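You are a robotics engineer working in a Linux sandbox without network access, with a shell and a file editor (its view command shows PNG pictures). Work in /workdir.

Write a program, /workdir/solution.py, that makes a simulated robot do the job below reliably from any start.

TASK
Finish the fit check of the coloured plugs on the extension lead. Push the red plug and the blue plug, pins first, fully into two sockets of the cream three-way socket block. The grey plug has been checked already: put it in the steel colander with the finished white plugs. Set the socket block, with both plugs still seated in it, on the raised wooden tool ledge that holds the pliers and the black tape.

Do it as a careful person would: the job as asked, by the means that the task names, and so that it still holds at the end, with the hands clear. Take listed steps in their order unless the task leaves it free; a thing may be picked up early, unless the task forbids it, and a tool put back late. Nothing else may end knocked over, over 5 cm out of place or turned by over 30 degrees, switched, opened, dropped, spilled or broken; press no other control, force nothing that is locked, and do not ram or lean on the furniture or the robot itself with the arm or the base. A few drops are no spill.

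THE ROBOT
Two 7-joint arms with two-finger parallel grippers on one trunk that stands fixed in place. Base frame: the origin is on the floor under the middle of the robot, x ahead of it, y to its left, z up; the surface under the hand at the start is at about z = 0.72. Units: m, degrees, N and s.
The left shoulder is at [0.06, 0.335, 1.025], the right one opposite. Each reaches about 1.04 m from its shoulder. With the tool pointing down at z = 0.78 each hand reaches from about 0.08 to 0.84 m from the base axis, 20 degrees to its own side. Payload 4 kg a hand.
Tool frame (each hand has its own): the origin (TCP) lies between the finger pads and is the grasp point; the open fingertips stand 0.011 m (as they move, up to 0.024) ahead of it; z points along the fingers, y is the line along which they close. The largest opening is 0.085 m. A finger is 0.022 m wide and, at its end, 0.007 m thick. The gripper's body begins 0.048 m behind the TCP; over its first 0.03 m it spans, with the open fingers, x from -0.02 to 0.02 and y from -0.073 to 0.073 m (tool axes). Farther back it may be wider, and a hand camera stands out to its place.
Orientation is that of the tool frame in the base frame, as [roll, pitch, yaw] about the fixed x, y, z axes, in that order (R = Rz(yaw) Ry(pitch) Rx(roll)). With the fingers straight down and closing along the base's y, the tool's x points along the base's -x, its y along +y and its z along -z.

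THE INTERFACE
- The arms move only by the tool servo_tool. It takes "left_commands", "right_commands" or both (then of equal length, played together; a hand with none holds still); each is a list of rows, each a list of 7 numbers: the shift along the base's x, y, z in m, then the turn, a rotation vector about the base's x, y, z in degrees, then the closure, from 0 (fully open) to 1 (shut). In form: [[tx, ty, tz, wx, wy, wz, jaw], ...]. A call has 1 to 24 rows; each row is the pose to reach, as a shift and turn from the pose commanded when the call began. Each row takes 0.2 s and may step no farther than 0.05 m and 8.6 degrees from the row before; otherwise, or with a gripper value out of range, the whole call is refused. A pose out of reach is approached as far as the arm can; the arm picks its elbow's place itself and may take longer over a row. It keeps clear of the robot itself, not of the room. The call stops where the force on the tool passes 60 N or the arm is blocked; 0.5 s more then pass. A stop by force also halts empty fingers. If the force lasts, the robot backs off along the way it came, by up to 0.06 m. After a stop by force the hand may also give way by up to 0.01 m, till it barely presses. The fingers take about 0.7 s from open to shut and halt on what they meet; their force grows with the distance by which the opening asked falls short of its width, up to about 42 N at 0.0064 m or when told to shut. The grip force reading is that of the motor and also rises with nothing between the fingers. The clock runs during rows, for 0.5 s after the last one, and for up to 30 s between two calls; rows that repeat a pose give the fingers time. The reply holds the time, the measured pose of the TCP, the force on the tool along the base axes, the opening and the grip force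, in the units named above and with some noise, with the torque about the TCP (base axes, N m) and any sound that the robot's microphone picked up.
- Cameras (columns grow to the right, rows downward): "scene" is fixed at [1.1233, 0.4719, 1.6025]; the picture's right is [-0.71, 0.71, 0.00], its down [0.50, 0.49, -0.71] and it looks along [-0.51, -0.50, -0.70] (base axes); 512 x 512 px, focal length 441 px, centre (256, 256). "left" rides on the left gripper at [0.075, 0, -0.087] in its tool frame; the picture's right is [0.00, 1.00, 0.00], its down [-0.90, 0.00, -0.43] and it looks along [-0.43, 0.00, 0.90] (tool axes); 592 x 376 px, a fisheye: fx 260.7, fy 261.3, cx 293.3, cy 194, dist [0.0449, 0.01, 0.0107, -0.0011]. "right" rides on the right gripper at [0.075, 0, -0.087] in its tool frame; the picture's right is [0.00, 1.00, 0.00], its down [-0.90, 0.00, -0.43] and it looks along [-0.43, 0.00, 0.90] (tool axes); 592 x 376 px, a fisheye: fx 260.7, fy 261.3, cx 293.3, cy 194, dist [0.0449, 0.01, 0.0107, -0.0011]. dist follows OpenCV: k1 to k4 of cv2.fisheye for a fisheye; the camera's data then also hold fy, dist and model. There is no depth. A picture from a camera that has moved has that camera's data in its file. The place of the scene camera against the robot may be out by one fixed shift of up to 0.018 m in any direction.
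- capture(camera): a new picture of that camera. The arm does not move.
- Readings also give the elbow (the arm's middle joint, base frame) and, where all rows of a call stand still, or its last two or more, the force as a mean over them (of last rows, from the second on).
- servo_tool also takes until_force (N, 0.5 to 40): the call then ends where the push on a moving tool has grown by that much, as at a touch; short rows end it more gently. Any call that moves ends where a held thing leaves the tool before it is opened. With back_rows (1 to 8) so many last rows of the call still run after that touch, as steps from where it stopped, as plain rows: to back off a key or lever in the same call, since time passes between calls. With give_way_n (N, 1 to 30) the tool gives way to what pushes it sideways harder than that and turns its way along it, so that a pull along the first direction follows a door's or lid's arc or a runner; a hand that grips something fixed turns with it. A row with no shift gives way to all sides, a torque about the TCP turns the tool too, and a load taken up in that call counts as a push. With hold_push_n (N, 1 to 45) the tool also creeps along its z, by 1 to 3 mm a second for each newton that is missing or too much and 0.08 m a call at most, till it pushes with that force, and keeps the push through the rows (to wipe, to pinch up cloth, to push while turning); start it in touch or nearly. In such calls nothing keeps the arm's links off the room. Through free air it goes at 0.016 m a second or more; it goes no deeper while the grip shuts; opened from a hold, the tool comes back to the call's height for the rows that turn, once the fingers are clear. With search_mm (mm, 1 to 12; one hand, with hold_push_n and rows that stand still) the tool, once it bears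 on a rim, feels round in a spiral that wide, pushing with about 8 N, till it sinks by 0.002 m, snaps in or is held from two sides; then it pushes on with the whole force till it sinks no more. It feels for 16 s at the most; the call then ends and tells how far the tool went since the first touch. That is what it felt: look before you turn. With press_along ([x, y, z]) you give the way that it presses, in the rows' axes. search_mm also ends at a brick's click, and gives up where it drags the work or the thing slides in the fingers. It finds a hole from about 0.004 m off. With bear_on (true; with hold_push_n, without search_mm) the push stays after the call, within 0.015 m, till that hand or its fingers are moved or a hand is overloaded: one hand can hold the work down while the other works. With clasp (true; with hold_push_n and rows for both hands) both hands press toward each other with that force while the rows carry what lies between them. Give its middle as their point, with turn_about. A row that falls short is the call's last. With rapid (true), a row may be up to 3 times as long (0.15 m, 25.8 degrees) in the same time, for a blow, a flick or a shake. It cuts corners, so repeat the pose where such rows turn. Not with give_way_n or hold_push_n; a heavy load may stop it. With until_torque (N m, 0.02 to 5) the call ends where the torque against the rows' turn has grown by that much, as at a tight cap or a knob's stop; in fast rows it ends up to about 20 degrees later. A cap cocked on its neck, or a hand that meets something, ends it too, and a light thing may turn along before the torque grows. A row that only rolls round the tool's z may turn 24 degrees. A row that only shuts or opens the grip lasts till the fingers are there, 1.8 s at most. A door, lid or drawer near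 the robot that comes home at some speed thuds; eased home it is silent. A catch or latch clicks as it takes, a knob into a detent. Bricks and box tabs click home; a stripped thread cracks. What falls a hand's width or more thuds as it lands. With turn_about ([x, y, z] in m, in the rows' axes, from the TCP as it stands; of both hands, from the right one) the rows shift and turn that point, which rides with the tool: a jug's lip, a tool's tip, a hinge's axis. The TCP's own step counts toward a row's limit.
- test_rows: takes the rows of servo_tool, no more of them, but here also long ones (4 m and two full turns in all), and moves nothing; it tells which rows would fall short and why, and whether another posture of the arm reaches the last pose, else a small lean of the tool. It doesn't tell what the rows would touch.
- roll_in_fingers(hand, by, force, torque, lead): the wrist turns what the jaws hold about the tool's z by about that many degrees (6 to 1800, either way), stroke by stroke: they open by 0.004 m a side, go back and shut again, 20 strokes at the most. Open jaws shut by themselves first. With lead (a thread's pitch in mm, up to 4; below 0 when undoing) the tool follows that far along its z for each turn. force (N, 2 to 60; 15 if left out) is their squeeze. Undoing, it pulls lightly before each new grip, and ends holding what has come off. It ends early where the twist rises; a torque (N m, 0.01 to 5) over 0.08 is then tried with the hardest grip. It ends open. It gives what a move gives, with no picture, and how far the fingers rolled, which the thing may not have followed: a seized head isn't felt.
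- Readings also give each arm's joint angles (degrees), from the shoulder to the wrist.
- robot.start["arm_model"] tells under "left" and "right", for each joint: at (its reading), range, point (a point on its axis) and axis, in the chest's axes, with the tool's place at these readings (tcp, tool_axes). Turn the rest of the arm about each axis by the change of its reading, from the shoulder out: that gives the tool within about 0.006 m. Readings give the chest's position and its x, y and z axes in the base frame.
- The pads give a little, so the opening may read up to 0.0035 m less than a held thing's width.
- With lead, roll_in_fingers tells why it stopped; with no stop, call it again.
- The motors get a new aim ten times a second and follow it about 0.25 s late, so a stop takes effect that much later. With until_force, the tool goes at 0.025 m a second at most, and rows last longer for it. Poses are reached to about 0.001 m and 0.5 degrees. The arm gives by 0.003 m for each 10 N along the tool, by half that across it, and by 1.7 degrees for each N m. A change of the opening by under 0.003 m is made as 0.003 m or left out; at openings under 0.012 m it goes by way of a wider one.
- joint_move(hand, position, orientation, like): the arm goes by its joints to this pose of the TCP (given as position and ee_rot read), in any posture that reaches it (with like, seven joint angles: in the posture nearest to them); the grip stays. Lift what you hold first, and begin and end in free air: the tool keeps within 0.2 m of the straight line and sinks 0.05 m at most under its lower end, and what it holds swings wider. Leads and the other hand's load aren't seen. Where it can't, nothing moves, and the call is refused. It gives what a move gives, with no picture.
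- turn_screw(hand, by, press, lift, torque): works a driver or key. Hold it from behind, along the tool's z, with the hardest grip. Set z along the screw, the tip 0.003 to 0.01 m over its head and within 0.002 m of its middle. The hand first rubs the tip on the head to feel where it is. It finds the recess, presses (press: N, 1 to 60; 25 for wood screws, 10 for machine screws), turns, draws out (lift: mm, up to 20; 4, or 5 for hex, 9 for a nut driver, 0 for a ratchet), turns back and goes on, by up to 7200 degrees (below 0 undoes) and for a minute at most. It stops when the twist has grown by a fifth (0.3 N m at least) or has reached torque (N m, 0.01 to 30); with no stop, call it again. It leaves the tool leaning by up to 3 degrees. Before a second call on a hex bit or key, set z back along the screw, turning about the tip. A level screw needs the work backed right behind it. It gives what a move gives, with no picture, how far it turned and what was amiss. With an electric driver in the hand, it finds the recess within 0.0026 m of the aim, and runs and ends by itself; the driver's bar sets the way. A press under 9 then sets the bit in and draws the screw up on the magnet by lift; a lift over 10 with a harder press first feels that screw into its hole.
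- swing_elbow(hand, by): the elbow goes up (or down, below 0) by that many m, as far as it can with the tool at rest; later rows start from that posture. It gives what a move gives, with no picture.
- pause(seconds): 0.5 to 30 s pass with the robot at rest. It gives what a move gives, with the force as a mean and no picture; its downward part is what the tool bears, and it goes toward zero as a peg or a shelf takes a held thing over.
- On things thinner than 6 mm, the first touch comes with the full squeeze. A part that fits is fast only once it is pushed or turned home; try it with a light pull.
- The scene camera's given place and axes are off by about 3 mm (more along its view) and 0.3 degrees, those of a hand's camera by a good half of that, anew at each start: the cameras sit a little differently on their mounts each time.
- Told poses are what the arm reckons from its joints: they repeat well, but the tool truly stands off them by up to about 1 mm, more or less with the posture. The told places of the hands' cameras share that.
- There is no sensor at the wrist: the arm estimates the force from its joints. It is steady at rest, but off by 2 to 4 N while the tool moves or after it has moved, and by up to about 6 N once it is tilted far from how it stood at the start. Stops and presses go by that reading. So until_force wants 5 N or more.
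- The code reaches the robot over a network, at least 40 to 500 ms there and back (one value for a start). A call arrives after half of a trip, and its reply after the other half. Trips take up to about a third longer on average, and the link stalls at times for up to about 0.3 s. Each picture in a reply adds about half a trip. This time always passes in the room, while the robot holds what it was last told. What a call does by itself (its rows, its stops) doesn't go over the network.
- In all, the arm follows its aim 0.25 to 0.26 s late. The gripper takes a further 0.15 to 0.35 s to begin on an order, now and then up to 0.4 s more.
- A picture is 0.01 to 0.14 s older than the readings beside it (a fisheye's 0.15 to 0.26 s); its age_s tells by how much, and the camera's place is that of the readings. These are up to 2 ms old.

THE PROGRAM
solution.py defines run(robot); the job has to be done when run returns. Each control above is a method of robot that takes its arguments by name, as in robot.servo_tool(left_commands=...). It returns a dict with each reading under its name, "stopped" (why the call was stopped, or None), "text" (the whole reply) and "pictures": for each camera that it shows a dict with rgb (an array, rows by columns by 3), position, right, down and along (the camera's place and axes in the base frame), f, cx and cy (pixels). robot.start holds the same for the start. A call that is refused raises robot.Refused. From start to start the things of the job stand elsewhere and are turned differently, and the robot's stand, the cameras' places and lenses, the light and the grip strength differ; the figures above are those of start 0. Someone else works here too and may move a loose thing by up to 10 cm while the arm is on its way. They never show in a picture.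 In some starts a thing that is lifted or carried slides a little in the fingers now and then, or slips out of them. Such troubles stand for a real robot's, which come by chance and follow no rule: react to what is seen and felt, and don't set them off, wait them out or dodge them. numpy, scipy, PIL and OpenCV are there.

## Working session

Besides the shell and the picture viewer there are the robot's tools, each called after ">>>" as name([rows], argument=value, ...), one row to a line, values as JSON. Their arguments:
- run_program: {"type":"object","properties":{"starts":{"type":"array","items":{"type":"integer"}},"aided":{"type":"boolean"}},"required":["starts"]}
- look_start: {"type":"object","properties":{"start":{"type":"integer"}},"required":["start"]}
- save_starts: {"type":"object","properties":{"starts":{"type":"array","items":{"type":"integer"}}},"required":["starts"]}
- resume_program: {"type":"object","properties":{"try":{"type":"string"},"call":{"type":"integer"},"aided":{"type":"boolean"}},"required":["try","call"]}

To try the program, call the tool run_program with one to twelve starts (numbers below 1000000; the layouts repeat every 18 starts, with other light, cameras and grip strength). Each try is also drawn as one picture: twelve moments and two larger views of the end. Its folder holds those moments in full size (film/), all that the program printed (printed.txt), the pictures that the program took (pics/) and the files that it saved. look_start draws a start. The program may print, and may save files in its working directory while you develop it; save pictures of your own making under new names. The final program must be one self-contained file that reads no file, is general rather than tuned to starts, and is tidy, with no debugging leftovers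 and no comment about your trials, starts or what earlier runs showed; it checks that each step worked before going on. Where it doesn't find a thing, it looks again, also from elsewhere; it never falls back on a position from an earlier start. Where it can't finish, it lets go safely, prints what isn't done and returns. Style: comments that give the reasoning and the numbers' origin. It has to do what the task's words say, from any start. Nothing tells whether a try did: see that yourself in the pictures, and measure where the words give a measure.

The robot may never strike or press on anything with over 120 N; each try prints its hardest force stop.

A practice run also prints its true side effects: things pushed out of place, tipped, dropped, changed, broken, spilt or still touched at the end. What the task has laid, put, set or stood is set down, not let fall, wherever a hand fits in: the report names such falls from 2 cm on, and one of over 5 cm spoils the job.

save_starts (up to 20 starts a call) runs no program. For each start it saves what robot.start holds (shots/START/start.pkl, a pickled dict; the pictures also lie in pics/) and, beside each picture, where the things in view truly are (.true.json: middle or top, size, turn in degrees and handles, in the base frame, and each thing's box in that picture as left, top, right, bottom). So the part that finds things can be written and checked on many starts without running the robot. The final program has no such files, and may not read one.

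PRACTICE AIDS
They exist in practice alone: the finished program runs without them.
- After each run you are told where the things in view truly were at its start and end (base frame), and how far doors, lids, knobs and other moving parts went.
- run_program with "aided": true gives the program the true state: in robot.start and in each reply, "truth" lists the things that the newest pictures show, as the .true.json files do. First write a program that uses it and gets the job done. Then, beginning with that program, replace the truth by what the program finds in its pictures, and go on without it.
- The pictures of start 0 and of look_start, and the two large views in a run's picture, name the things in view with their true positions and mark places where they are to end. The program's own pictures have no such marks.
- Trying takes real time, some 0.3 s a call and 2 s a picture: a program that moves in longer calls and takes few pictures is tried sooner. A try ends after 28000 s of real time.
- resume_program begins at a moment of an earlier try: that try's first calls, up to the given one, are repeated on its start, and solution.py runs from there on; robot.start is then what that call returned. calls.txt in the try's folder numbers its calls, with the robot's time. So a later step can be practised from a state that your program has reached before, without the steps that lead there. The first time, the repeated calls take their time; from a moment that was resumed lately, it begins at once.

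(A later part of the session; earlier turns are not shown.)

View /workdir/runs/044_start916542/film.png

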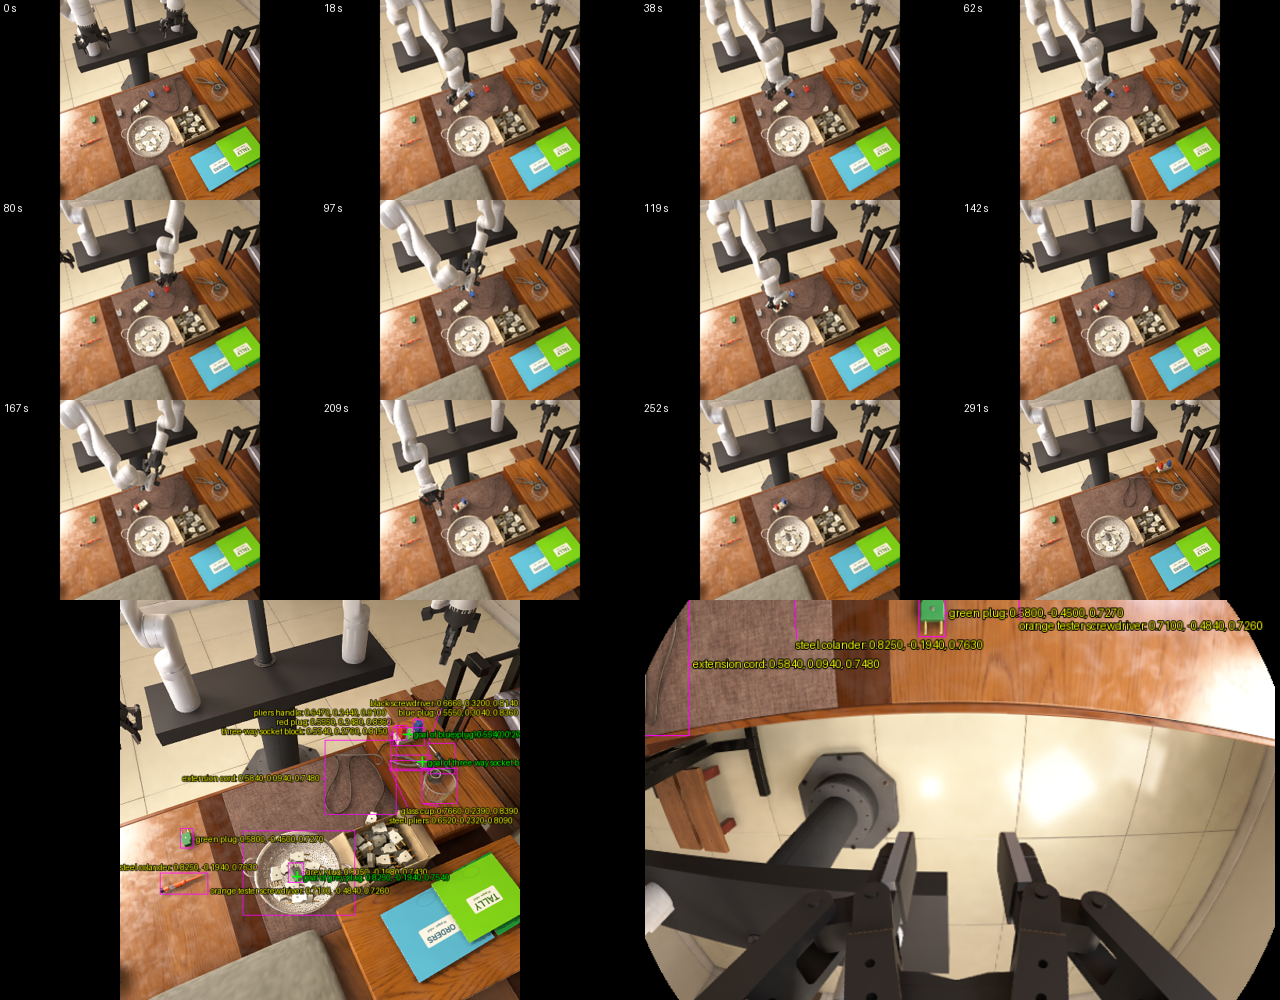

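>>> run_program(starts=[884640,830893,212702,297627,737332,570023,565236,667441,592184,713883,186322,492053])

```text
start 884640: the program ran to its end; ended at 267 s after 142 calls; force stops 0; side effects: none; picture: runs/045_start884640/film.png
truly, at the start (base frame, m): red plug middle [0.5, 0.075, 0.727], turned -90.0 degrees; three-way socket block middle [0.469, -0.117, 0.73], turned 127.0 degrees; blue plug middle [0.5, -0.025, 0.727], turned -90.0 degrees; grey plug middle [0.55, -0.25, 0.727], turned -90.0 degrees; steel colander middle [0.775, -0.144, 0.763], turned -117.0 degrees; tool ledge top [0.6, 0.325, 0.805], turned -90.0 degrees; steel pliers middle [0.602, 0.282, 0.809], turned -90.0 degrees; pliers handle middle [0.597, 0.294, 0.81], turned to 0.0 degrees (shut 0.0, open 36.0); glass cup middle [0.716, 0.289, 0.839], turned -90.0 degrees; insulating tape roll middle [0.664, 0.321, 0.814], turned -70.0 degrees; black screwdriver middle [0.616, 0.37, 0.814], turned 95.0 degrees; plug cover middle [0.683, 0.12, 0.731], turned 48.0 degrees; white plug middle [0.737, 0.12, 0.761], turned 172.0 degrees; lead plug middle [0.683, 0.12, 0.724], turned 48.0 degrees; extension cord middle [0.465, 0.136, 0.674]; white plug middle [0.739, 0.076, 0.746], turned 1.0 degrees
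truly, at the end (base frame, m): red plug middle [0.511, 0.294, 0.836], turned 0.0 degrees; three-way socket block middle [0.511, 0.322, 0.815], turned 0.0 degrees; blue plug middle [0.511, 0.35, 0.836], turned 0.0 degrees; grey plug middle [0.763, -0.148, 0.744], turned -91.0 degrees; steel colander middle [0.775, -0.144, 0.763], turned -117.0 degrees; tool ledge top [0.6, 0.325, 0.805], turned -90.0 degrees; black screwdriver middle [0.616, 0.37, 0.814], turned 95.0 degrees; pliers handle middle [0.597, 0.294, 0.81], turned to 0.0 degrees (shut 0.0, open 36.0); steel pliers middle [0.602, 0.282, 0.809], turned -90.0 degrees; insulating tape roll middle [0.664, 0.321, 0.814], turned -70.0 degrees; green plug middle [0.53, -0.4, 0.727], turned -90.0 degrees; glass cup middle [0.716, 0.289, 0.839], turned -90.0 degrees; orange tester screwdriver middle [0.66, -0.434, 0.726], turned 0.0 degrees; extension cord middle [0.467, 0.168, 0.686]
truly, parts that move: pliers handle turns from 0 (shut) to 36 (open) degrees: 0 at the start, 0 to 0 on the way, 0 at the end; right box flap turns from 0 (shut) to 212 (open) degrees: 212 at the start, 212 to 212 on the way, 212 at the end; left box flap turns from 0 (shut) to 204 (open) degrees: 204 at the start, 204 to 204 on the way, 204 at the end
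trying to set the socket block on the ledge: a held thing slipped out near the left hand
all done

start 830893: the program ran to its end; ended at 320 s after 159 calls; force stops 0; side effects: none; picture: runs/045_start830893/film.png
truly, at the start (base frame, m): red plug middle [0.45, 0.025, 0.727], turned -90.0 degrees; three-way socket block middle [0.522, -0.196, 0.73], turned -167.0 degrees; blue plug middle [0.45, -0.075, 0.727], turned -90.0 degrees; grey plug middle [0.5, -0.3, 0.727], turned -90.0 degrees; steel colander middle [0.725, -0.194, 0.763], turned -117.0 degrees; tool ledge top [0.55, 0.275, 0.805], turned -90.0 degrees; steel pliers middle [0.552, 0.232, 0.809], turned -90.0 degrees; pliers handle middle [0.547, 0.244, 0.81], turned to 0.0 degrees (shut 0.0, open 36.0); glass cup middle [0.666, 0.239, 0.839], turned -90.0 degrees; insulating tape roll middle [0.614, 0.271, 0.814], turned -70.0 degrees; green plug middle [0.48, -0.45, 0.727], turned -90.0 degrees; black screwdriver middle [0.566, 0.32, 0.814], turned 95.0 degrees; plug cover middle [0.633, 0.07, 0.731], turned 48.0 degrees; white plug middle [0.672, -0.171, 0.74], turned 161.0 degrees; white plug middle [0.697, -0.25, 0.737], turned 85.0 degrees; white plug middle [0.678, -0.209, 0.733], turned -151.0 degrees
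truly, at the end (base frame, m): red plug middle [0.455, 0.251, 0.836], turned 0.0 degrees; three-way socket block middle [0.456, 0.279, 0.815], turned 0.0 degrees; blue plug middle [0.455, 0.307, 0.836], turned 0.0 degrees; grey plug middle [0.705, -0.196, 0.742], turned -92.0 degrees; steel colander middle [0.725, -0.194, 0.763], turned -117.0 degrees; tool ledge top [0.55, 0.275, 0.805], turned -90.0 degrees; black screwdriver middle [0.566, 0.32, 0.814], turned 95.0 degrees; pliers handle middle [0.547, 0.244, 0.81], turned to 0.0 degrees (shut 0.0, open 36.0); green plug middle [0.48, -0.45, 0.727], turned -90.0 degrees; steel pliers middle [0.552, 0.232, 0.809], turned -90.0 degrees; insulating tape roll middle [0.614, 0.271, 0.814], turned -70.0 degrees; glass cup middle [0.666, 0.239, 0.839], turned -90.0 degrees; orange tester screwdriver middle [0.61, -0.484, 0.726], turned 0.0 degrees; extension cord middle [0.409, 0.112, 0.686]; white plug middle [0.697, -0.25, 0.737], turned 85.0 degrees
truly, parts that move: pliers handle turns from 0 (shut) to 36 (open) degrees: 0 at the start, 0 to 0 on the way, 0 at the end; right box flap turns from 0 (shut) to 212 (open) degrees: 212 at the start, 212 to 212 on the way, 212 at the end; left box flap turns from 0 (shut) to 204 (open) degrees: 204 at the start, 204 to 204 on the way, 204 at the end
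trying to set the socket block on the ledge: a held thing slipped out near the left hand
trying to set the socket block on the ledge: a held thing slipped out near the left hand
all done

start 212702: the program ran to its end; ended at 228 s after 125 calls; force stops 0; side effects: none; picture: runs/045_start212702/film.png
truly, at the start (base frame, m): red plug middle [0.55, 0.025, 0.727], turned -90.0 degrees; three-way socket block middle [0.583, -0.186, 0.73], turned 168.0 degrees; blue plug middle [0.55, -0.075, 0.727], turned -90.0 degrees; grey plug middle [0.6, -0.3, 0.727], turned -90.0 degrees; steel colander middle [0.825, -0.194, 0.763], turned -117.0 degrees; tool ledge top [0.65, 0.275, 0.805], turned -90.0 degrees; pliers handle middle [0.647, 0.244, 0.81], turned to 0.0 degrees (shut 0.0, open 36.0); steel pliers middle [0.652, 0.232, 0.809], turned -90.0 degrees; insulating tape roll middle [0.714, 0.271, 0.814], turned -70.0 degrees; black screwdriver middle [0.666, 0.32, 0.814], turned 95.0 degrees; extension cord middle [0.516, 0.09, 0.674]; glass cup middle [0.766, 0.239, 0.839], turned -90.0 degrees; green plug middle [0.58, -0.45, 0.727], turned -90.0 degrees
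truly, at the end (base frame, m): red plug middle [0.557, 0.246, 0.836], turned -1.0 degrees; three-way socket block middle [0.558, 0.274, 0.815], turned -1.0 degrees; blue plug middle [0.557, 0.302, 0.836], turned -1.0 degrees; grey plug middle [0.809, -0.194, 0.744], turned -97.0 degrees; steel colander middle [0.825, -0.194, 0.763], turned -117.0 degrees; tool ledge top [0.65, 0.275, 0.805], turned -90.0 degrees; black screwdriver middle [0.666, 0.32, 0.814], turned 95.0 degrees; green plug middle [0.58, -0.45, 0.727], turned -90.0 degrees; pliers handle middle [0.647, 0.244, 0.81], turned to 0.0 degrees (shut 0.0, open 36.0); steel pliers middle [0.652, 0.232, 0.809], turned -90.0 degrees; insulating tape roll middle [0.714, 0.271, 0.814], turned -70.0 degrees; orange tester screwdriver middle [0.71, -0.484, 0.726], turned 0.0 degrees; glass cup middle [0.766, 0.239, 0.839], turned -90.0 degrees; extension cord middle [0.51, 0.121, 0.685]
truly, parts that move: pliers handle turns from 0 (shut) to 36 (open) degrees: 0 at the start, 0 to 0 on the way, 0 at the end; right box flap turns from 0 (shut) to 212 (open) degrees: 212 at the start, 212 to 212 on the way, 212 at the end; left box flap turns from 0 (shut) to 204 (open) degrees: 204 at the start, 204 to 204 on the way, 204 at the end
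all done

start 297627: the program ran to its end; ended at 245 s after 130 calls; force stops 0; side effects: none; picture: runs/045_start297627/film.png
truly, at the start (base frame, m): red plug middle [0.5, 0.075, 0.727], turned -90.0 degrees; three-way socket block middle [0.463, -0.11, 0.73], turned -178.0 degrees; blue plug middle [0.5, -0.025, 0.727], turned -90.0 degrees; grey plug middle [0.55, -0.25, 0.727], turned -90.0 degrees; steel colander middle [0.775, -0.144, 0.763], turned -117.0 degrees; tool ledge top [0.6, 0.325, 0.805], turned -90.0 degrees; pliers handle middle [0.597, 0.294, 0.81], turned to 0.0 degrees (shut 0.0, open 36.0); steel pliers middle [0.602, 0.282, 0.809], turned -90.0 degrees; insulating tape roll middle [0.664, 0.321, 0.814], turned -70.0 degrees; black screwdriver middle [0.616, 0.37, 0.814], turned 95.0 degrees; glass cup middle [0.716, 0.289, 0.839], turned -90.0 degrees; extension cord middle [0.464, 0.123, 0.678]
truly, at the end (base frame, m): red plug middle [0.504, 0.292, 0.836], turned -2.0 degrees; three-way socket block middle [0.505, 0.32, 0.815], turned -2.0 degrees; blue plug middle [0.506, 0.348, 0.836], turned -2.0 degrees; grey plug middle [0.762, -0.147, 0.743], turned -94.0 degrees; steel colander middle [0.775, -0.144, 0.763], turned -117.0 degrees; tool ledge top [0.6, 0.325, 0.805], turned -90.0 degrees; black screwdriver middle [0.616, 0.37, 0.814], turned 95.0 degrees; pliers handle middle [0.597, 0.294, 0.81], turned to 0.0 degrees (shut 0.0, open 36.0); steel pliers middle [0.602, 0.282, 0.809], turned -90.0 degrees; insulating tape roll middle [0.664, 0.321, 0.814], turned -70.0 degrees; green plug middle [0.53, -0.4, 0.727], turned -90.0 degrees; glass cup middle [0.716, 0.289, 0.839], turned -90.0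 degrees; orange tester screwdriver middle [0.66, -0.434, 0.726], turned 0.0 degrees; extension cord middle [0.465, 0.153, 0.689]
truly, parts that move: pliers handle turns from 0 (shut) to 36 (open) degrees: 0 at the start, 0 to 0 on the way, 0 at the end; right box flap turns from 0 (shut) to 212 (open) degrees: 212 at the start, 212 to 212 on the way, 212 at the end; left box flap turns from 0 (shut) to 204 (open) degrees: 204 at the start, 204 to 204 on the way, 204 at the end
all done

start 737332: the program ran to its end; ended at 212 s after 125 calls; force stops 0; side effects: none; picture: runs/045_start737332/film.png
truly, at the start (base frame, m): red plug middle [0.45, -0.025, 0.727], turned -90.0 degrees; three-way socket block middle [0.429, -0.209, 0.73], turned 34.0 degrees; blue plug middle [0.45, -0.125, 0.727], turned -90.0 degrees; grey plug middle [0.5, -0.35, 0.727], turned -90.0 degrees; steel colander middle [0.725, -0.244, 0.763], turned -117.0 degrees; tool ledge top [0.55, 0.225, 0.805], turned -90.0 degrees; pliers handle middle [0.547, 0.194, 0.81], turned to 0.0 degrees (shut 0.0, open 36.0); steel pliers middle [0.552, 0.182, 0.809], turned -90.0 degrees; insulating tape roll middle [0.614, 0.221, 0.814], turned -70.0 degrees; glass cup middle [0.666, 0.189, 0.839], turned -90.0 degrees; black screwdriver middle [0.566, 0.27, 0.814], turned 95.0 degrees; extension cord middle [0.422, -0.007, 0.692]; plug cover middle [0.633, 0.02, 0.731], turned 48.0 degrees; white plug middle [0.687, 0.02, 0.761], turned 172.0 degrees; lead plug middle [0.633, 0.02, 0.724], turned 48.0 degrees; green plug middle [0.48, -0.5, 0.727], turned -90.0 degrees
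truly, at the end (base frame, m): red plug middle [0.457, 0.202, 0.836], turned -179.0 degrees; three-way socket block middle [0.456, 0.23, 0.815], turned 1.0 degrees; blue plug middle [0.456, 0.258, 0.836], turned -179.0 degrees; grey plug middle [0.713, -0.24, 0.744], turned -97.0 degrees; steel colander middle [0.725, -0.244, 0.763], turned -117.0 degrees; tool ledge top [0.55, 0.225, 0.805], turned -90.0 degrees; black screwdriver middle [0.566, 0.27, 0.814], turned 95.0 degrees; green plug middle [0.48, -0.5, 0.727], turned -90.0 degrees; pliers handle middle [0.547, 0.194, 0.81], turned to 0.0 degrees (shut 0.0, open 36.0); insulating tape roll middle [0.614, 0.221, 0.814], turned -70.0 degrees; steel pliers middle [0.552, 0.182, 0.809], turned -90.0 degrees; orange tester screwdriver middle [0.61, -0.534, 0.726], turned 0.0 degrees; glass cup middle [0.666, 0.189, 0.839], turned -90.0 degrees; white plug middle [0.697, -0.3, 0.737], turned 85.0 degrees; white plug middle [0.678, -0.259, 0.733], turned -151.0 degrees; white plug middle [0.672, -0.221, 0.74], turned 161.0 degrees
truly, parts that move: pliers handle turns from 0 (shut) to 36 (open) degrees: 0 at the start, 0 to 0 on the way, 0 at the end; right box flap turns from 0 (shut) to 212 (open) degrees: 212 at the start, 212 to 212 on the way, 212 at the end; left box flap turns from 0 (shut) to 204 (open) degrees: 204 at the start, 204 to 204 on the way, 204 at the end
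all done

start 570023: the program ran to its end; ended at 268 s after 143 calls; force stops 0; side effects: none; picture: runs/045_start570023/film.png
truly, at the start (base frame, m): red plug middle [0.55, 0.025, 0.727], turned -90.0 degrees; three-way socket block middle [0.605, -0.192, 0.73], turned -180.0 degrees; blue plug middle [0.55, -0.075, 0.727], turned -90.0 degrees; grey plug middle [0.6, -0.3, 0.727], turned -90.0 degrees; steel colander middle [0.825, -0.194, 0.763], turned -117.0 degrees; tool ledge top [0.65, 0.275, 0.805], turned -90.0 degrees; green plug middle [0.58, -0.45, 0.727], turned -90.0 degrees; pliers handle middle [0.647, 0.244, 0.81], turned to 0.0 degrees (shut 0.0, open 36.0); steel pliers middle [0.652, 0.232, 0.809], turned -90.0 degrees; orange tester screwdriver middle [0.71, -0.484, 0.726], turned 0.0 degrees; extension cord middle [0.517, 0.084, 0.674]; insulating tape roll middle [0.714, 0.271, 0.814], turned -70.0 degrees; black screwdriver middle [0.666, 0.32, 0.814], turned 95.0 degrees; white plug middle [0.797, -0.25, 0.737], turned 85.0 degrees; glass cup middle [0.766, 0.239, 0.839], turned -90.0 degrees; white plug middle [0.778, -0.209, 0.733], turned -151.0 degrees
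truly, at the end (base frame, m): red plug middle [0.552, 0.239, 0.836], turned -1.0 degrees; three-way socket block middle [0.553, 0.267, 0.815], turned -1.0 degrees; blue plug middle [0.552, 0.295, 0.836], turned -1.0 degrees; grey plug middle [0.807, -0.196, 0.743], turned -96.0 degrees; steel colander middle [0.825, -0.194, 0.763], turned -117.0 degrees; tool ledge top [0.65, 0.275, 0.805], turned -90.0 degrees; black screwdriver middle [0.666, 0.32, 0.814], turned 95.0 degrees; green plug middle [0.58, -0.45, 0.727], turned -90.0 degrees; pliers handle middle [0.647, 0.244, 0.81], turned to 0.0 degrees (shut 0.0, open 36.0); steel pliers middle [0.652, 0.232, 0.809], turned -90.0 degrees; insulating tape roll middle [0.714, 0.271, 0.814], turned -70.0 degrees; orange tester screwdriver middle [0.71, -0.484, 0.726], turned 0.0 degrees; glass cup middle [0.766, 0.239, 0.839], turned -90.0 degrees; extension cord middle [0.509, 0.115, 0.686]
truly, parts that move: pliers handle turns from 0 (shut) to 36 (open) degrees: 0 at the start, 0 to 0 on the way, 0 at the end; right box flap turns from 0 (shut) to 212 (open) degrees: 212 at the start, 212 to 212 on the way, 212 at the end; left box flap turns from 0 (shut) to 204 (open) degrees: 204 at the start, 204 to 204 on the way, 204 at the end
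trying to set the socket block on the ledge: a held thing slipped out near the left hand
all done

start 565236: the program ran to its end; ended at 284 s after 151 calls; force stops 0; side effects: none; picture: runs/045_start565236/film.png
truly, at the start (base frame, m): red plug middle [0.55, 0.025, 0.727], turned -90.0 degrees; three-way socket block middle [0.614, -0.169, 0.73], turned 22.0 degrees; blue plug middle [0.55, -0.075, 0.727], turned -90.0 degrees; grey plug middle [0.6, -0.3, 0.727], turned -90.0 degrees; steel colander middle [0.825, -0.194, 0.763], turned -117.0 degrees; tool ledge top [0.65, 0.275, 0.805], turned -90.0 degrees; pliers handle middle [0.647, 0.244, 0.81], turned to 0.0 degrees (shut 0.0, open 36.0); steel pliers middle [0.652, 0.232, 0.809], turned -90.0 degrees; green plug middle [0.58, -0.45, 0.727], turned -90.0 degrees; extension cord middle [0.635, -0.029, 0.727]; insulating tape roll middle [0.714, 0.271, 0.814], turned -70.0 degrees; white plug middle [0.772, -0.171, 0.74], turned 161.0 degrees; black screwdriver middle [0.666, 0.32, 0.814], turned 95.0 degrees; white plug middle [0.778, -0.209, 0.733], turned -151.0 degrees; white plug middle [0.797, -0.25, 0.737], turned 85.0 degrees; glass cup middle [0.766, 0.239, 0.839], turned -90.0 degrees
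truly, at the end (base frame, m): red plug middle [0.556, 0.248, 0.836], turned -180.0 degrees; three-way socket block middle [0.556, 0.276, 0.815], turned 0.0 degrees; blue plug middle [0.556, 0.304, 0.836], turned -180.0 degrees; grey plug middle [0.809, -0.194, 0.744], turned -96.0 degrees; steel colander middle [0.825, -0.194, 0.763], turned -117.0 degrees; tool ledge top [0.65, 0.275, 0.805], turned -90.0 degrees; black screwdriver middle [0.666, 0.32, 0.814], turned 95.0 degrees; green plug middle [0.58, -0.45, 0.727], turned -90.0 degrees; pliers handle middle [0.647, 0.244, 0.81], turned to 0.0 degrees (shut 0.0, open 36.0); steel pliers middle [0.652, 0.232, 0.809], turned -90.0 degrees; insulating tape roll middle [0.714, 0.271, 0.814], turned -70.0 degrees; orange tester screwdriver middle [0.71, -0.484, 0.726], turned 0.0 degrees; glass cup middle [0.766, 0.239, 0.839], turned -90.0 degrees; extension cord middle [0.585, 0.093, 0.747]
truly, parts that move: pliers handle turns from 0 (shut) to 36 (open) degrees: 0 at the start, 0 to 0 on the way, 0 at the end; right box flap turns from 0 (shut) to 212 (open) degrees: 212 at the start, 212 to 212 on the way, 212 at the end; left box flap turns from 0 (shut) to 204 (open) degrees: 204 at the start, 204 to 204 on the way, 204 at the end
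all done

start 667441: the program ran to its end; ended at 246 s after 125 calls; force stops 0; side effects: none; picture: runs/045_start667441/film.png
truly, at the start (base frame, m): red plug middle [0.5, 0.025, 0.727], turned -90.0 degrees; three-way socket block middle [0.489, -0.186, 0.73], turned 26.0 degrees; blue plug middle [0.5, -0.075, 0.727], turned -90.0 degrees; grey plug middle [0.55, -0.3, 0.727], turned -90.0 degrees; steel colander middle [0.775, -0.194, 0.763], turned -117.0 degrees; tool ledge top [0.6, 0.275, 0.805], turned -90.0 degrees; pliers handle middle [0.597, 0.244, 0.81], turned to 0.0 degrees (shut 0.0, open 36.0); steel pliers middle [0.602, 0.232, 0.809], turned -90.0 degrees; insulating tape roll middle [0.664, 0.271, 0.814], turned -70.0 degrees; extension cord middle [0.477, 0.033, 0.698]; black screwdriver middle [0.616, 0.32, 0.814], turned 95.0 degrees; glass cup middle [0.716, 0.239, 0.839], turned -90.0 degrees; plug cover middle [0.683, 0.07, 0.731], turned 48.0 degrees; lead plug middle [0.683, 0.07, 0.724], turned 48.0 degrees; green plug middle [0.53, -0.45, 0.727], turned -90.0 degrees; white plug middle [0.737, 0.07, 0.761], turned 172.0 degrees
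truly, at the end (base frame, m): red plug middle [0.507, 0.251, 0.836], turned -179.0 degrees; three-way socket block middle [0.506, 0.279, 0.815], turned 1.0 degrees; blue plug middle [0.506, 0.307, 0.836], turned -179.0 degrees; grey plug middle [0.759, -0.194, 0.741], turned -94.0 degrees; steel colander middle [0.775, -0.194, 0.763], turned -117.0 degrees; tool ledge top [0.6, 0.275, 0.805], turned -90.0 degrees; black screwdriver middle [0.616, 0.32, 0.814], turned 95.0 degrees; green plug middle [0.53, -0.45, 0.727], turned -90.0 degrees; pliers handle middle [0.597, 0.244, 0.81], turned to 0.0 degrees (shut 0.0, open 36.0); steel pliers middle [0.602, 0.232, 0.809], turned -90.0 degrees; insulating tape roll middle [0.664, 0.271, 0.814], turned -70.0 degrees; glass cup middle [0.716, 0.239, 0.839], turned -90.0 degrees; orange tester screwdriver middle [0.66, -0.484, 0.726], turned 0.0 degrees; extension cord middle [0.482, 0.103, 0.712]
truly, parts that move: pliers handle turns from 0 (shut) to 36 (open) degrees: 0 at the start, 0 to 0 on the way, 0 at the end; right box flap turns from 0 (shut) to 212 (open) degrees: 212 at the start, 212 to 212 on the way, 212 at the end; left box flap turns from 0 (shut) to 204 (open) degrees: 204 at the start, 204 to 204 on the way, 204 at the end
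all done

start 592184: the program ran to its end; ended at 335 s after 157 calls; force stops 0; side effects: none; picture: runs/045_start592184/film.png
truly, at the start (base frame, m): red plug middle [0.55, 0.075, 0.727], turned -90.0 degrees; three-way socket block middle [0.594, 0.026, 0.73], turned -92.0 degrees; blue plug middle [0.55, -0.025, 0.727], turned -90.0 degrees; grey plug middle [0.6, -0.25, 0.727], turned -90.0 degrees; steel colander middle [0.825, -0.144, 0.763], turned -117.0 degrees; tool ledge top [0.65, 0.325, 0.805], turned -90.0 degrees; pliers handle middle [0.647, 0.294, 0.81], turned to 0.0 degrees (shut 0.0, open 36.0); steel pliers middle [0.652, 0.282, 0.809], turned -90.0 degrees; white plug middle [0.772, -0.121, 0.74], turned 161.0 degrees; green plug middle [0.58, -0.4, 0.727], turned -90.0 degrees; extension cord middle [0.538, 0.096, 0.698]; white plug middle [0.778, -0.159, 0.733], turned -151.0 degrees; white plug middle [0.797, -0.2, 0.737], turned 85.0 degrees; insulating tape roll middle [0.714, 0.321, 0.814], turned -70.0 degrees; black screwdriver middle [0.666, 0.37, 0.814], turned 95.0 degrees; white plug middle [0.815, -0.093, 0.734], turned 137.0 degrees
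truly, at the end (base frame, m): red plug middle [0.555, 0.294, 0.836], turned -1.0 degrees; three-way socket block middle [0.556, 0.322, 0.815], turned -1.0 degrees; blue plug middle [0.555, 0.35, 0.836], turned -1.0 degrees; grey plug middle [0.81, -0.148, 0.743], turned -94.0 degrees; steel colander middle [0.825, -0.144, 0.763], turned -117.0 degrees; tool ledge top [0.65, 0.325, 0.805], turned -90.0 degrees; pliers handle middle [0.647, 0.294, 0.81], turned to 0.0 degrees (shut 0.0, open 36.0); black screwdriver middle [0.666, 0.37, 0.814], turned 95.0 degrees; steel pliers middle [0.652, 0.282, 0.809], turned -90.0 degrees; green plug middle [0.58, -0.4, 0.727], turned -90.0 degrees; insulating tape roll middle [0.714, 0.321, 0.814], turned -70.0 degrees; glass cup middle [0.766, 0.289, 0.839], turned -90.0 degrees; orange tester screwdriver middle [0.71, -0.434, 0.726], turned 0.0 degrees; extension cord middle [0.55, 0.141, 0.727]
truly, parts that move: pliers handle turns from 0 (shut) to 36 (open) degrees: 0 at the start, 0 to 0 on the way, 0 at the end; right box flap turns from 0 (shut) to 212 (open) degrees: 212 at the start, 212 to 212 on the way, 212 at the end; left box flap turns from 0 (shut) to 204 (open) degrees: 204 at the start, 204 to 204 on the way, 204 at the end
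all done

start 713883: the program ran to its end; ended at 218 s after 124 calls; force stops 0; side effects: none; picture: runs/045_start713883/film.png
truly, at the start (base frame, m): red plug middle [0.55, 0.025, 0.727], turned -90.0 degrees; three-way socket block middle [0.588, -0.166, 0.73], turned -9.0 degrees; blue plug middle [0.55, -0.075, 0.727], turned -90.0 degrees; grey plug middle [0.6, -0.3, 0.727], turned -90.0 degrees; steel colander middle [0.825, -0.194, 0.763], turned -117.0 degrees; tool ledge top [0.65, 0.275, 0.805], turned -90.0 degrees; pliers handle middle [0.647, 0.244, 0.81], turned to 0.0 degrees (shut 0.0, open 36.0); steel pliers middle [0.652, 0.232, 0.809], turned -90.0 degrees; green plug middle [0.58, -0.45, 0.727], turned -90.0 degrees; insulating tape roll middle [0.714, 0.271, 0.814], turned -70.0 degrees; extension cord middle [0.502, 0.01, 0.677]; black screwdriver middle [0.666, 0.32, 0.814], turned 95.0 degrees; glass cup middle [0.766, 0.239, 0.839], turned -90.0 degrees
truly, at the end (base frame, m): red plug middle [0.558, 0.246, 0.836], turned -180.0 degrees; three-way socket block middle [0.557, 0.274, 0.815], turned 0.0 degrees; blue plug middle [0.557, 0.302, 0.836], turned -180.0 degrees; grey plug middle [0.804, -0.195, 0.74], turned -97.0 degrees; steel colander middle [0.825, -0.194, 0.763], turned -117.0 degrees; tool ledge top [0.65, 0.275, 0.805], turned -90.0 degrees; black screwdriver middle [0.666, 0.32, 0.814], turned 95.0 degrees; green plug middle [0.58, -0.45, 0.727], turned -90.0 degrees; pliers handle middle [0.647, 0.244, 0.81], turned to 0.0 degrees (shut 0.0, open 36.0); steel pliers middle [0.652, 0.232, 0.809], turned -90.0 degrees; insulating tape roll middle [0.714, 0.271, 0.814], turned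 -70.0 degrees; orange tester screwdriver middle [0.71, -0.484, 0.726], turned 0.0 degrees; glass cup middle [0.766, 0.239, 0.839], turned -90.0 degrees
truly, parts that move: pliers handle turns from 0 (shut) to 36 (open) degrees: 0 at the start, 0 to 0 on the way, 0 at the end; right box flap turns from 0 (shut) to 212 (open) degrees: 212 at the start, 212 to 212 on the way, 212 at the end; left box flap turns from 0 (shut) to 204 (open) degrees: 204 at the start, 204 to 204 on the way, 204 at the end
all done

start 186322: the program ran to its end; ended at 244 s after 123 calls; force stops 0; side effects: none; picture: runs/045_start186322/film.png
truly, at the start (base frame, m): red plug middle [0.5, 0.025, 0.727], turned -90.0 degrees; three-way socket block middle [0.546, -0.175, 0.73], turned -17.0 degrees; blue plug middle [0.5, -0.075, 0.727], turned -90.0 degrees; grey plug middle [0.55, -0.3, 0.727], turned -90.0 degrees; steel colander middle [0.775, -0.194, 0.763], turned -117.0 degrees; tool ledge top [0.6, 0.275, 0.805], turned -90.0 degrees; pliers handle middle [0.597, 0.244, 0.81], turned to 0.0 degrees (shut 0.0, open 36.0); steel pliers middle [0.602, 0.232, 0.809], turned -90.0 degrees; green plug middle [0.53, -0.45, 0.727], turned -90.0 degrees; insulating tape roll middle [0.664, 0.271, 0.814], turned -70.0 degrees; black screwdriver middle [0.616, 0.32, 0.814], turned 95.0 degrees; glass cup middle [0.716, 0.239, 0.839], turned -90.0 degrees; white plug middle [0.722, -0.171, 0.74], turned 161.0 degrees; white plug middle [0.747, -0.25, 0.737], turned 85.0 degrees; orange tester screwdriver middle [0.66, -0.484, 0.726], turned 0.0 degrees; white plug middle [0.728, -0.209, 0.733], turned -151.0 degrees
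truly, at the end (base frame, m): red plug middle [0.506, 0.248, 0.836], turned 179.0 degrees; three-way socket block middle [0.506, 0.276, 0.815], turned -1.0 degrees; blue plug middle [0.508, 0.304, 0.836], turned 179.0 degrees; grey plug middle [0.763, -0.192, 0.744], turned -99.0 degrees; steel colander middle [0.775, -0.194, 0.763], turned -117.0 degrees; tool ledge top [0.6, 0.275, 0.805], turned -90.0 degrees; black screwdriver middle [0.616, 0.32, 0.814], turned 95.0 degrees; green plug middle [0.53, -0.45, 0.727], turned -90.0 degrees; pliers handle middle [0.597, 0.244, 0.81], turned to 0.0 degrees (shut 0.0, open 36.0); steel pliers middle [0.602, 0.232, 0.809], turned -90.0 degrees; insulating tape roll middle [0.664, 0.271, 0.814], turned -70.0 degrees; glass cup middle [0.716, 0.239, 0.839], turned -90.0 degrees; orange tester screwdriver middle [0.66, -0.484, 0.726], turned 0.0 degrees
truly, parts that move: pliers handle turns from 0 (shut) to 36 (open) degrees: 0 at the start, 0 to 0 on the way, 0 at the end; right box flap turns from 0 (shut) to 212 (open) degrees: 212 at the start, 212 to 212 on the way, 212 at the end; left box flap turns from 0 (shut) to 204 (open) degrees: 204 at the start, 204 to 204 on the way, 204 at the end
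all done

start 492053: the program ran to its end; ended at 236 s after 122 calls; force stops 0; side effects: none; picture: runs/045_start492053/film.png
truly, at the start (base frame, m): red plug middle [0.55, 0.025, 0.727], turned -90.0 degrees; three-way socket block middle [0.571, -0.177, 0.73], turned -65.0 degrees; blue plug middle [0.55, -0.075, 0.727], turned -90.0 degrees; grey plug middle [0.6, -0.3, 0.727], turned -90.0 degrees; steel colander middle [0.825, -0.194, 0.763], turned -117.0 degrees; tool ledge top [0.65, 0.275, 0.805], turned -90.0 degrees; pliers handle middle [0.647, 0.244, 0.81], turned to 0.0 degrees (shut 0.0, open 36.0); steel pliers middle [0.652, 0.232, 0.809], turned -90.0 degrees; insulating tape roll middle [0.714, 0.271, 0.814], turned -70.0 degrees; black screwdriver middle [0.666, 0.32, 0.814], turned 95.0 degrees; glass cup middle [0.766, 0.239, 0.839], turned -90.0 degrees; plug cover middle [0.733, 0.07, 0.731], turned 48.0 degrees; extension cord middle [0.494, 0.008, 0.679]; lead plug middle [0.733, 0.07, 0.724], turned 48.0 degrees; white plug middle [0.787, 0.07, 0.761], turned 172.0 degrees; left box flap middle [0.847, 0.149, 0.79], turned to 204.0 degrees (shut 0.0, open 204.0)
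truly, at the end (base frame, m): red plug middle [0.559, 0.245, 0.836], turned 0.0 degrees; three-way socket block middle [0.558, 0.273, 0.815], turned 0.0 degrees; blue plug middle [0.557, 0.301, 0.836], turned 0.0 degrees; grey plug middle [0.805, -0.195, 0.74], turned -94.0 degrees; steel colander middle [0.825, -0.194, 0.763], turned -117.0 degrees; tool ledge top [0.65, 0.275, 0.805], turned -90.0 degrees; black screwdriver middle [0.666, 0.32, 0.814], turned 95.0 degrees; green plug middle [0.58, -0.45, 0.727], turned -90.0 degrees; pliers handle middle [0.647, 0.244, 0.81], turned to 0.0 degrees (shut 0.0, open 36.0); steel pliers middle [0.652, 0.232, 0.809], turned -90.0 degrees; insulating tape roll middle [0.714, 0.271, 0.814], turned -70.0 degrees; orange tester screwdriver middle [0.71, -0.484, 0.726], turned 0.0 degrees; glass cup middle [0.766, 0.239, 0.839], turned -90.0 degrees
truly, parts that move: pliers handle turns from 0 (shut) to 36 (open) degrees: 0 at the start, 0 to 0 on the way, 0 at the end; left box flap turns from 0 (shut) to 204 (open) degrees: 204 at the start, 204 to 204 on the way, 204 at the end; right box flap turns from 0 (shut) to 212 (open) degrees: 212 at the start, 212 to 212 on the way, 212 at the end
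all done
```

```bash
cd /workdir && cmp solution.py dev/final_v2.py && echo "solution.py is the tested final build"; for s in 884640 830893 570023; do echo "== $s"; cat runs/045_start$s/printed.txt; done; sed -n '108,135p' runs/045_start830893/calls.txt | cut -c1-200
```

```text
solution.py is the tested final build
== 884640
trying to set the socket block on the ledge: a held thing slipped out near the left hand
all done
== 830893
trying to set the socket block on the ledge: a held thing slipped out near the left hand
trying to set the socket block on the ledge: a held thing slipped out near the left hand
all done
== 570023
trying to set the socket block on the ledge: a held thing slipped out near the left hand
all done
108 205.2 s servo_tool
109 207.0 s servo_tool
110 207.3 s capture
111 210.2 s servo_tool
112 212.1 s servo_tool
113 214.0 s servo_tool
114 215.0 s servo_tool
115 215.6 s servo_tool
116 217.3 s servo_tool
117 219.1 s servo_tool
118 225.7 s joint_move
119 227.8 s servo_tool
120 228.1 s capture
121 231.8 s joint_move
122 234.9 s servo_tool
123 235.2 s capture
124 240.8 s joint_move
125 245.5 s servo_tool
126 247.4 s servo_tool
127 247.7 s capture
128 249.9 s servo_tool
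129 251.9 s servo_tool
130 254.3 s servo_tool
131 255.3 s servo_tool
132 258.5 s servo_tool
133 260.1 s servo_tool
134 262.6 s servo_tool
135 273.5 s joint_move
```

View /workdir/runs/045_start830893/film.png

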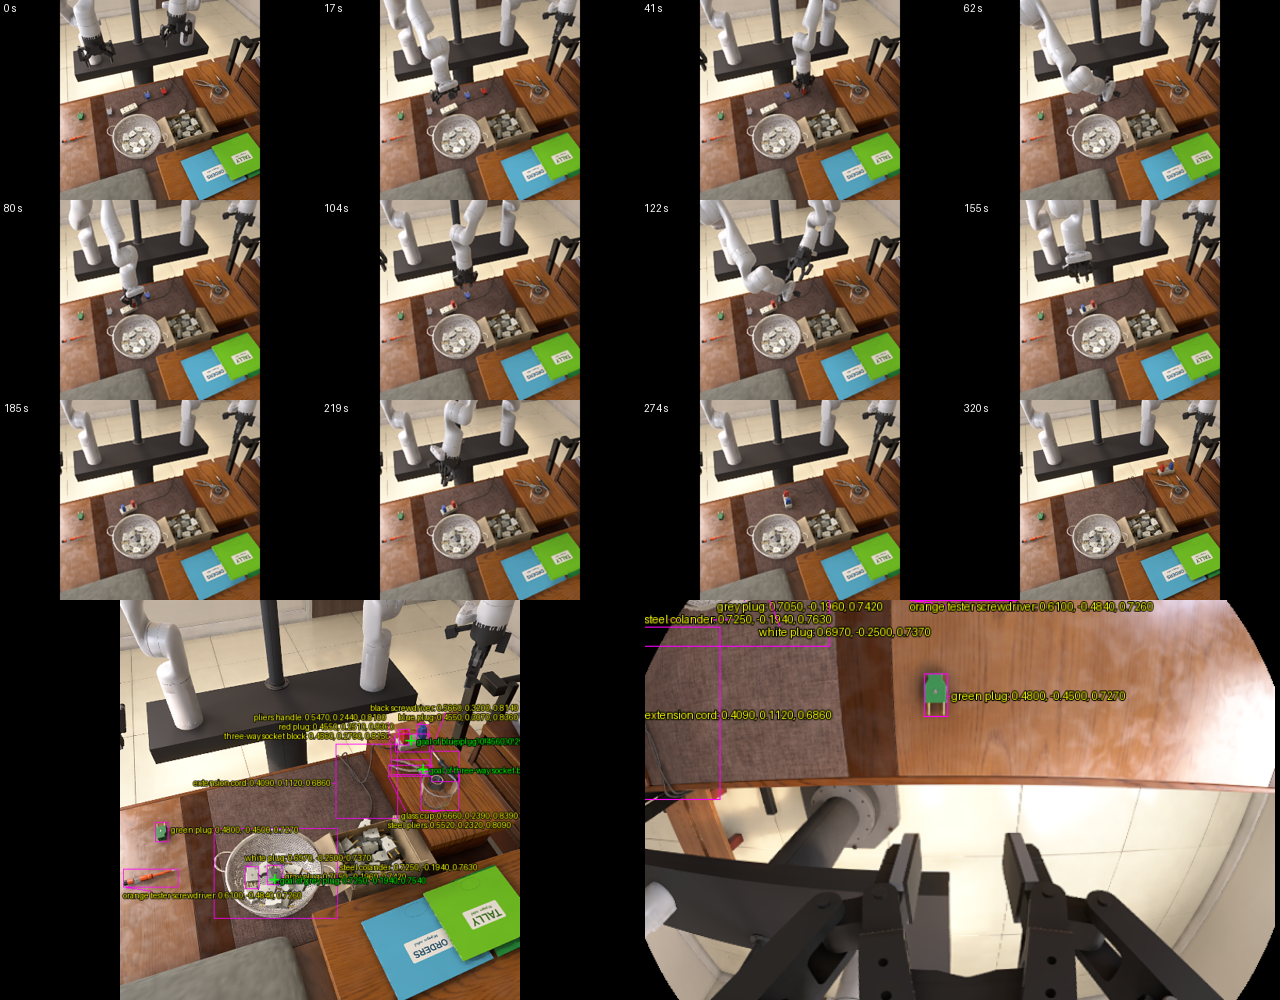

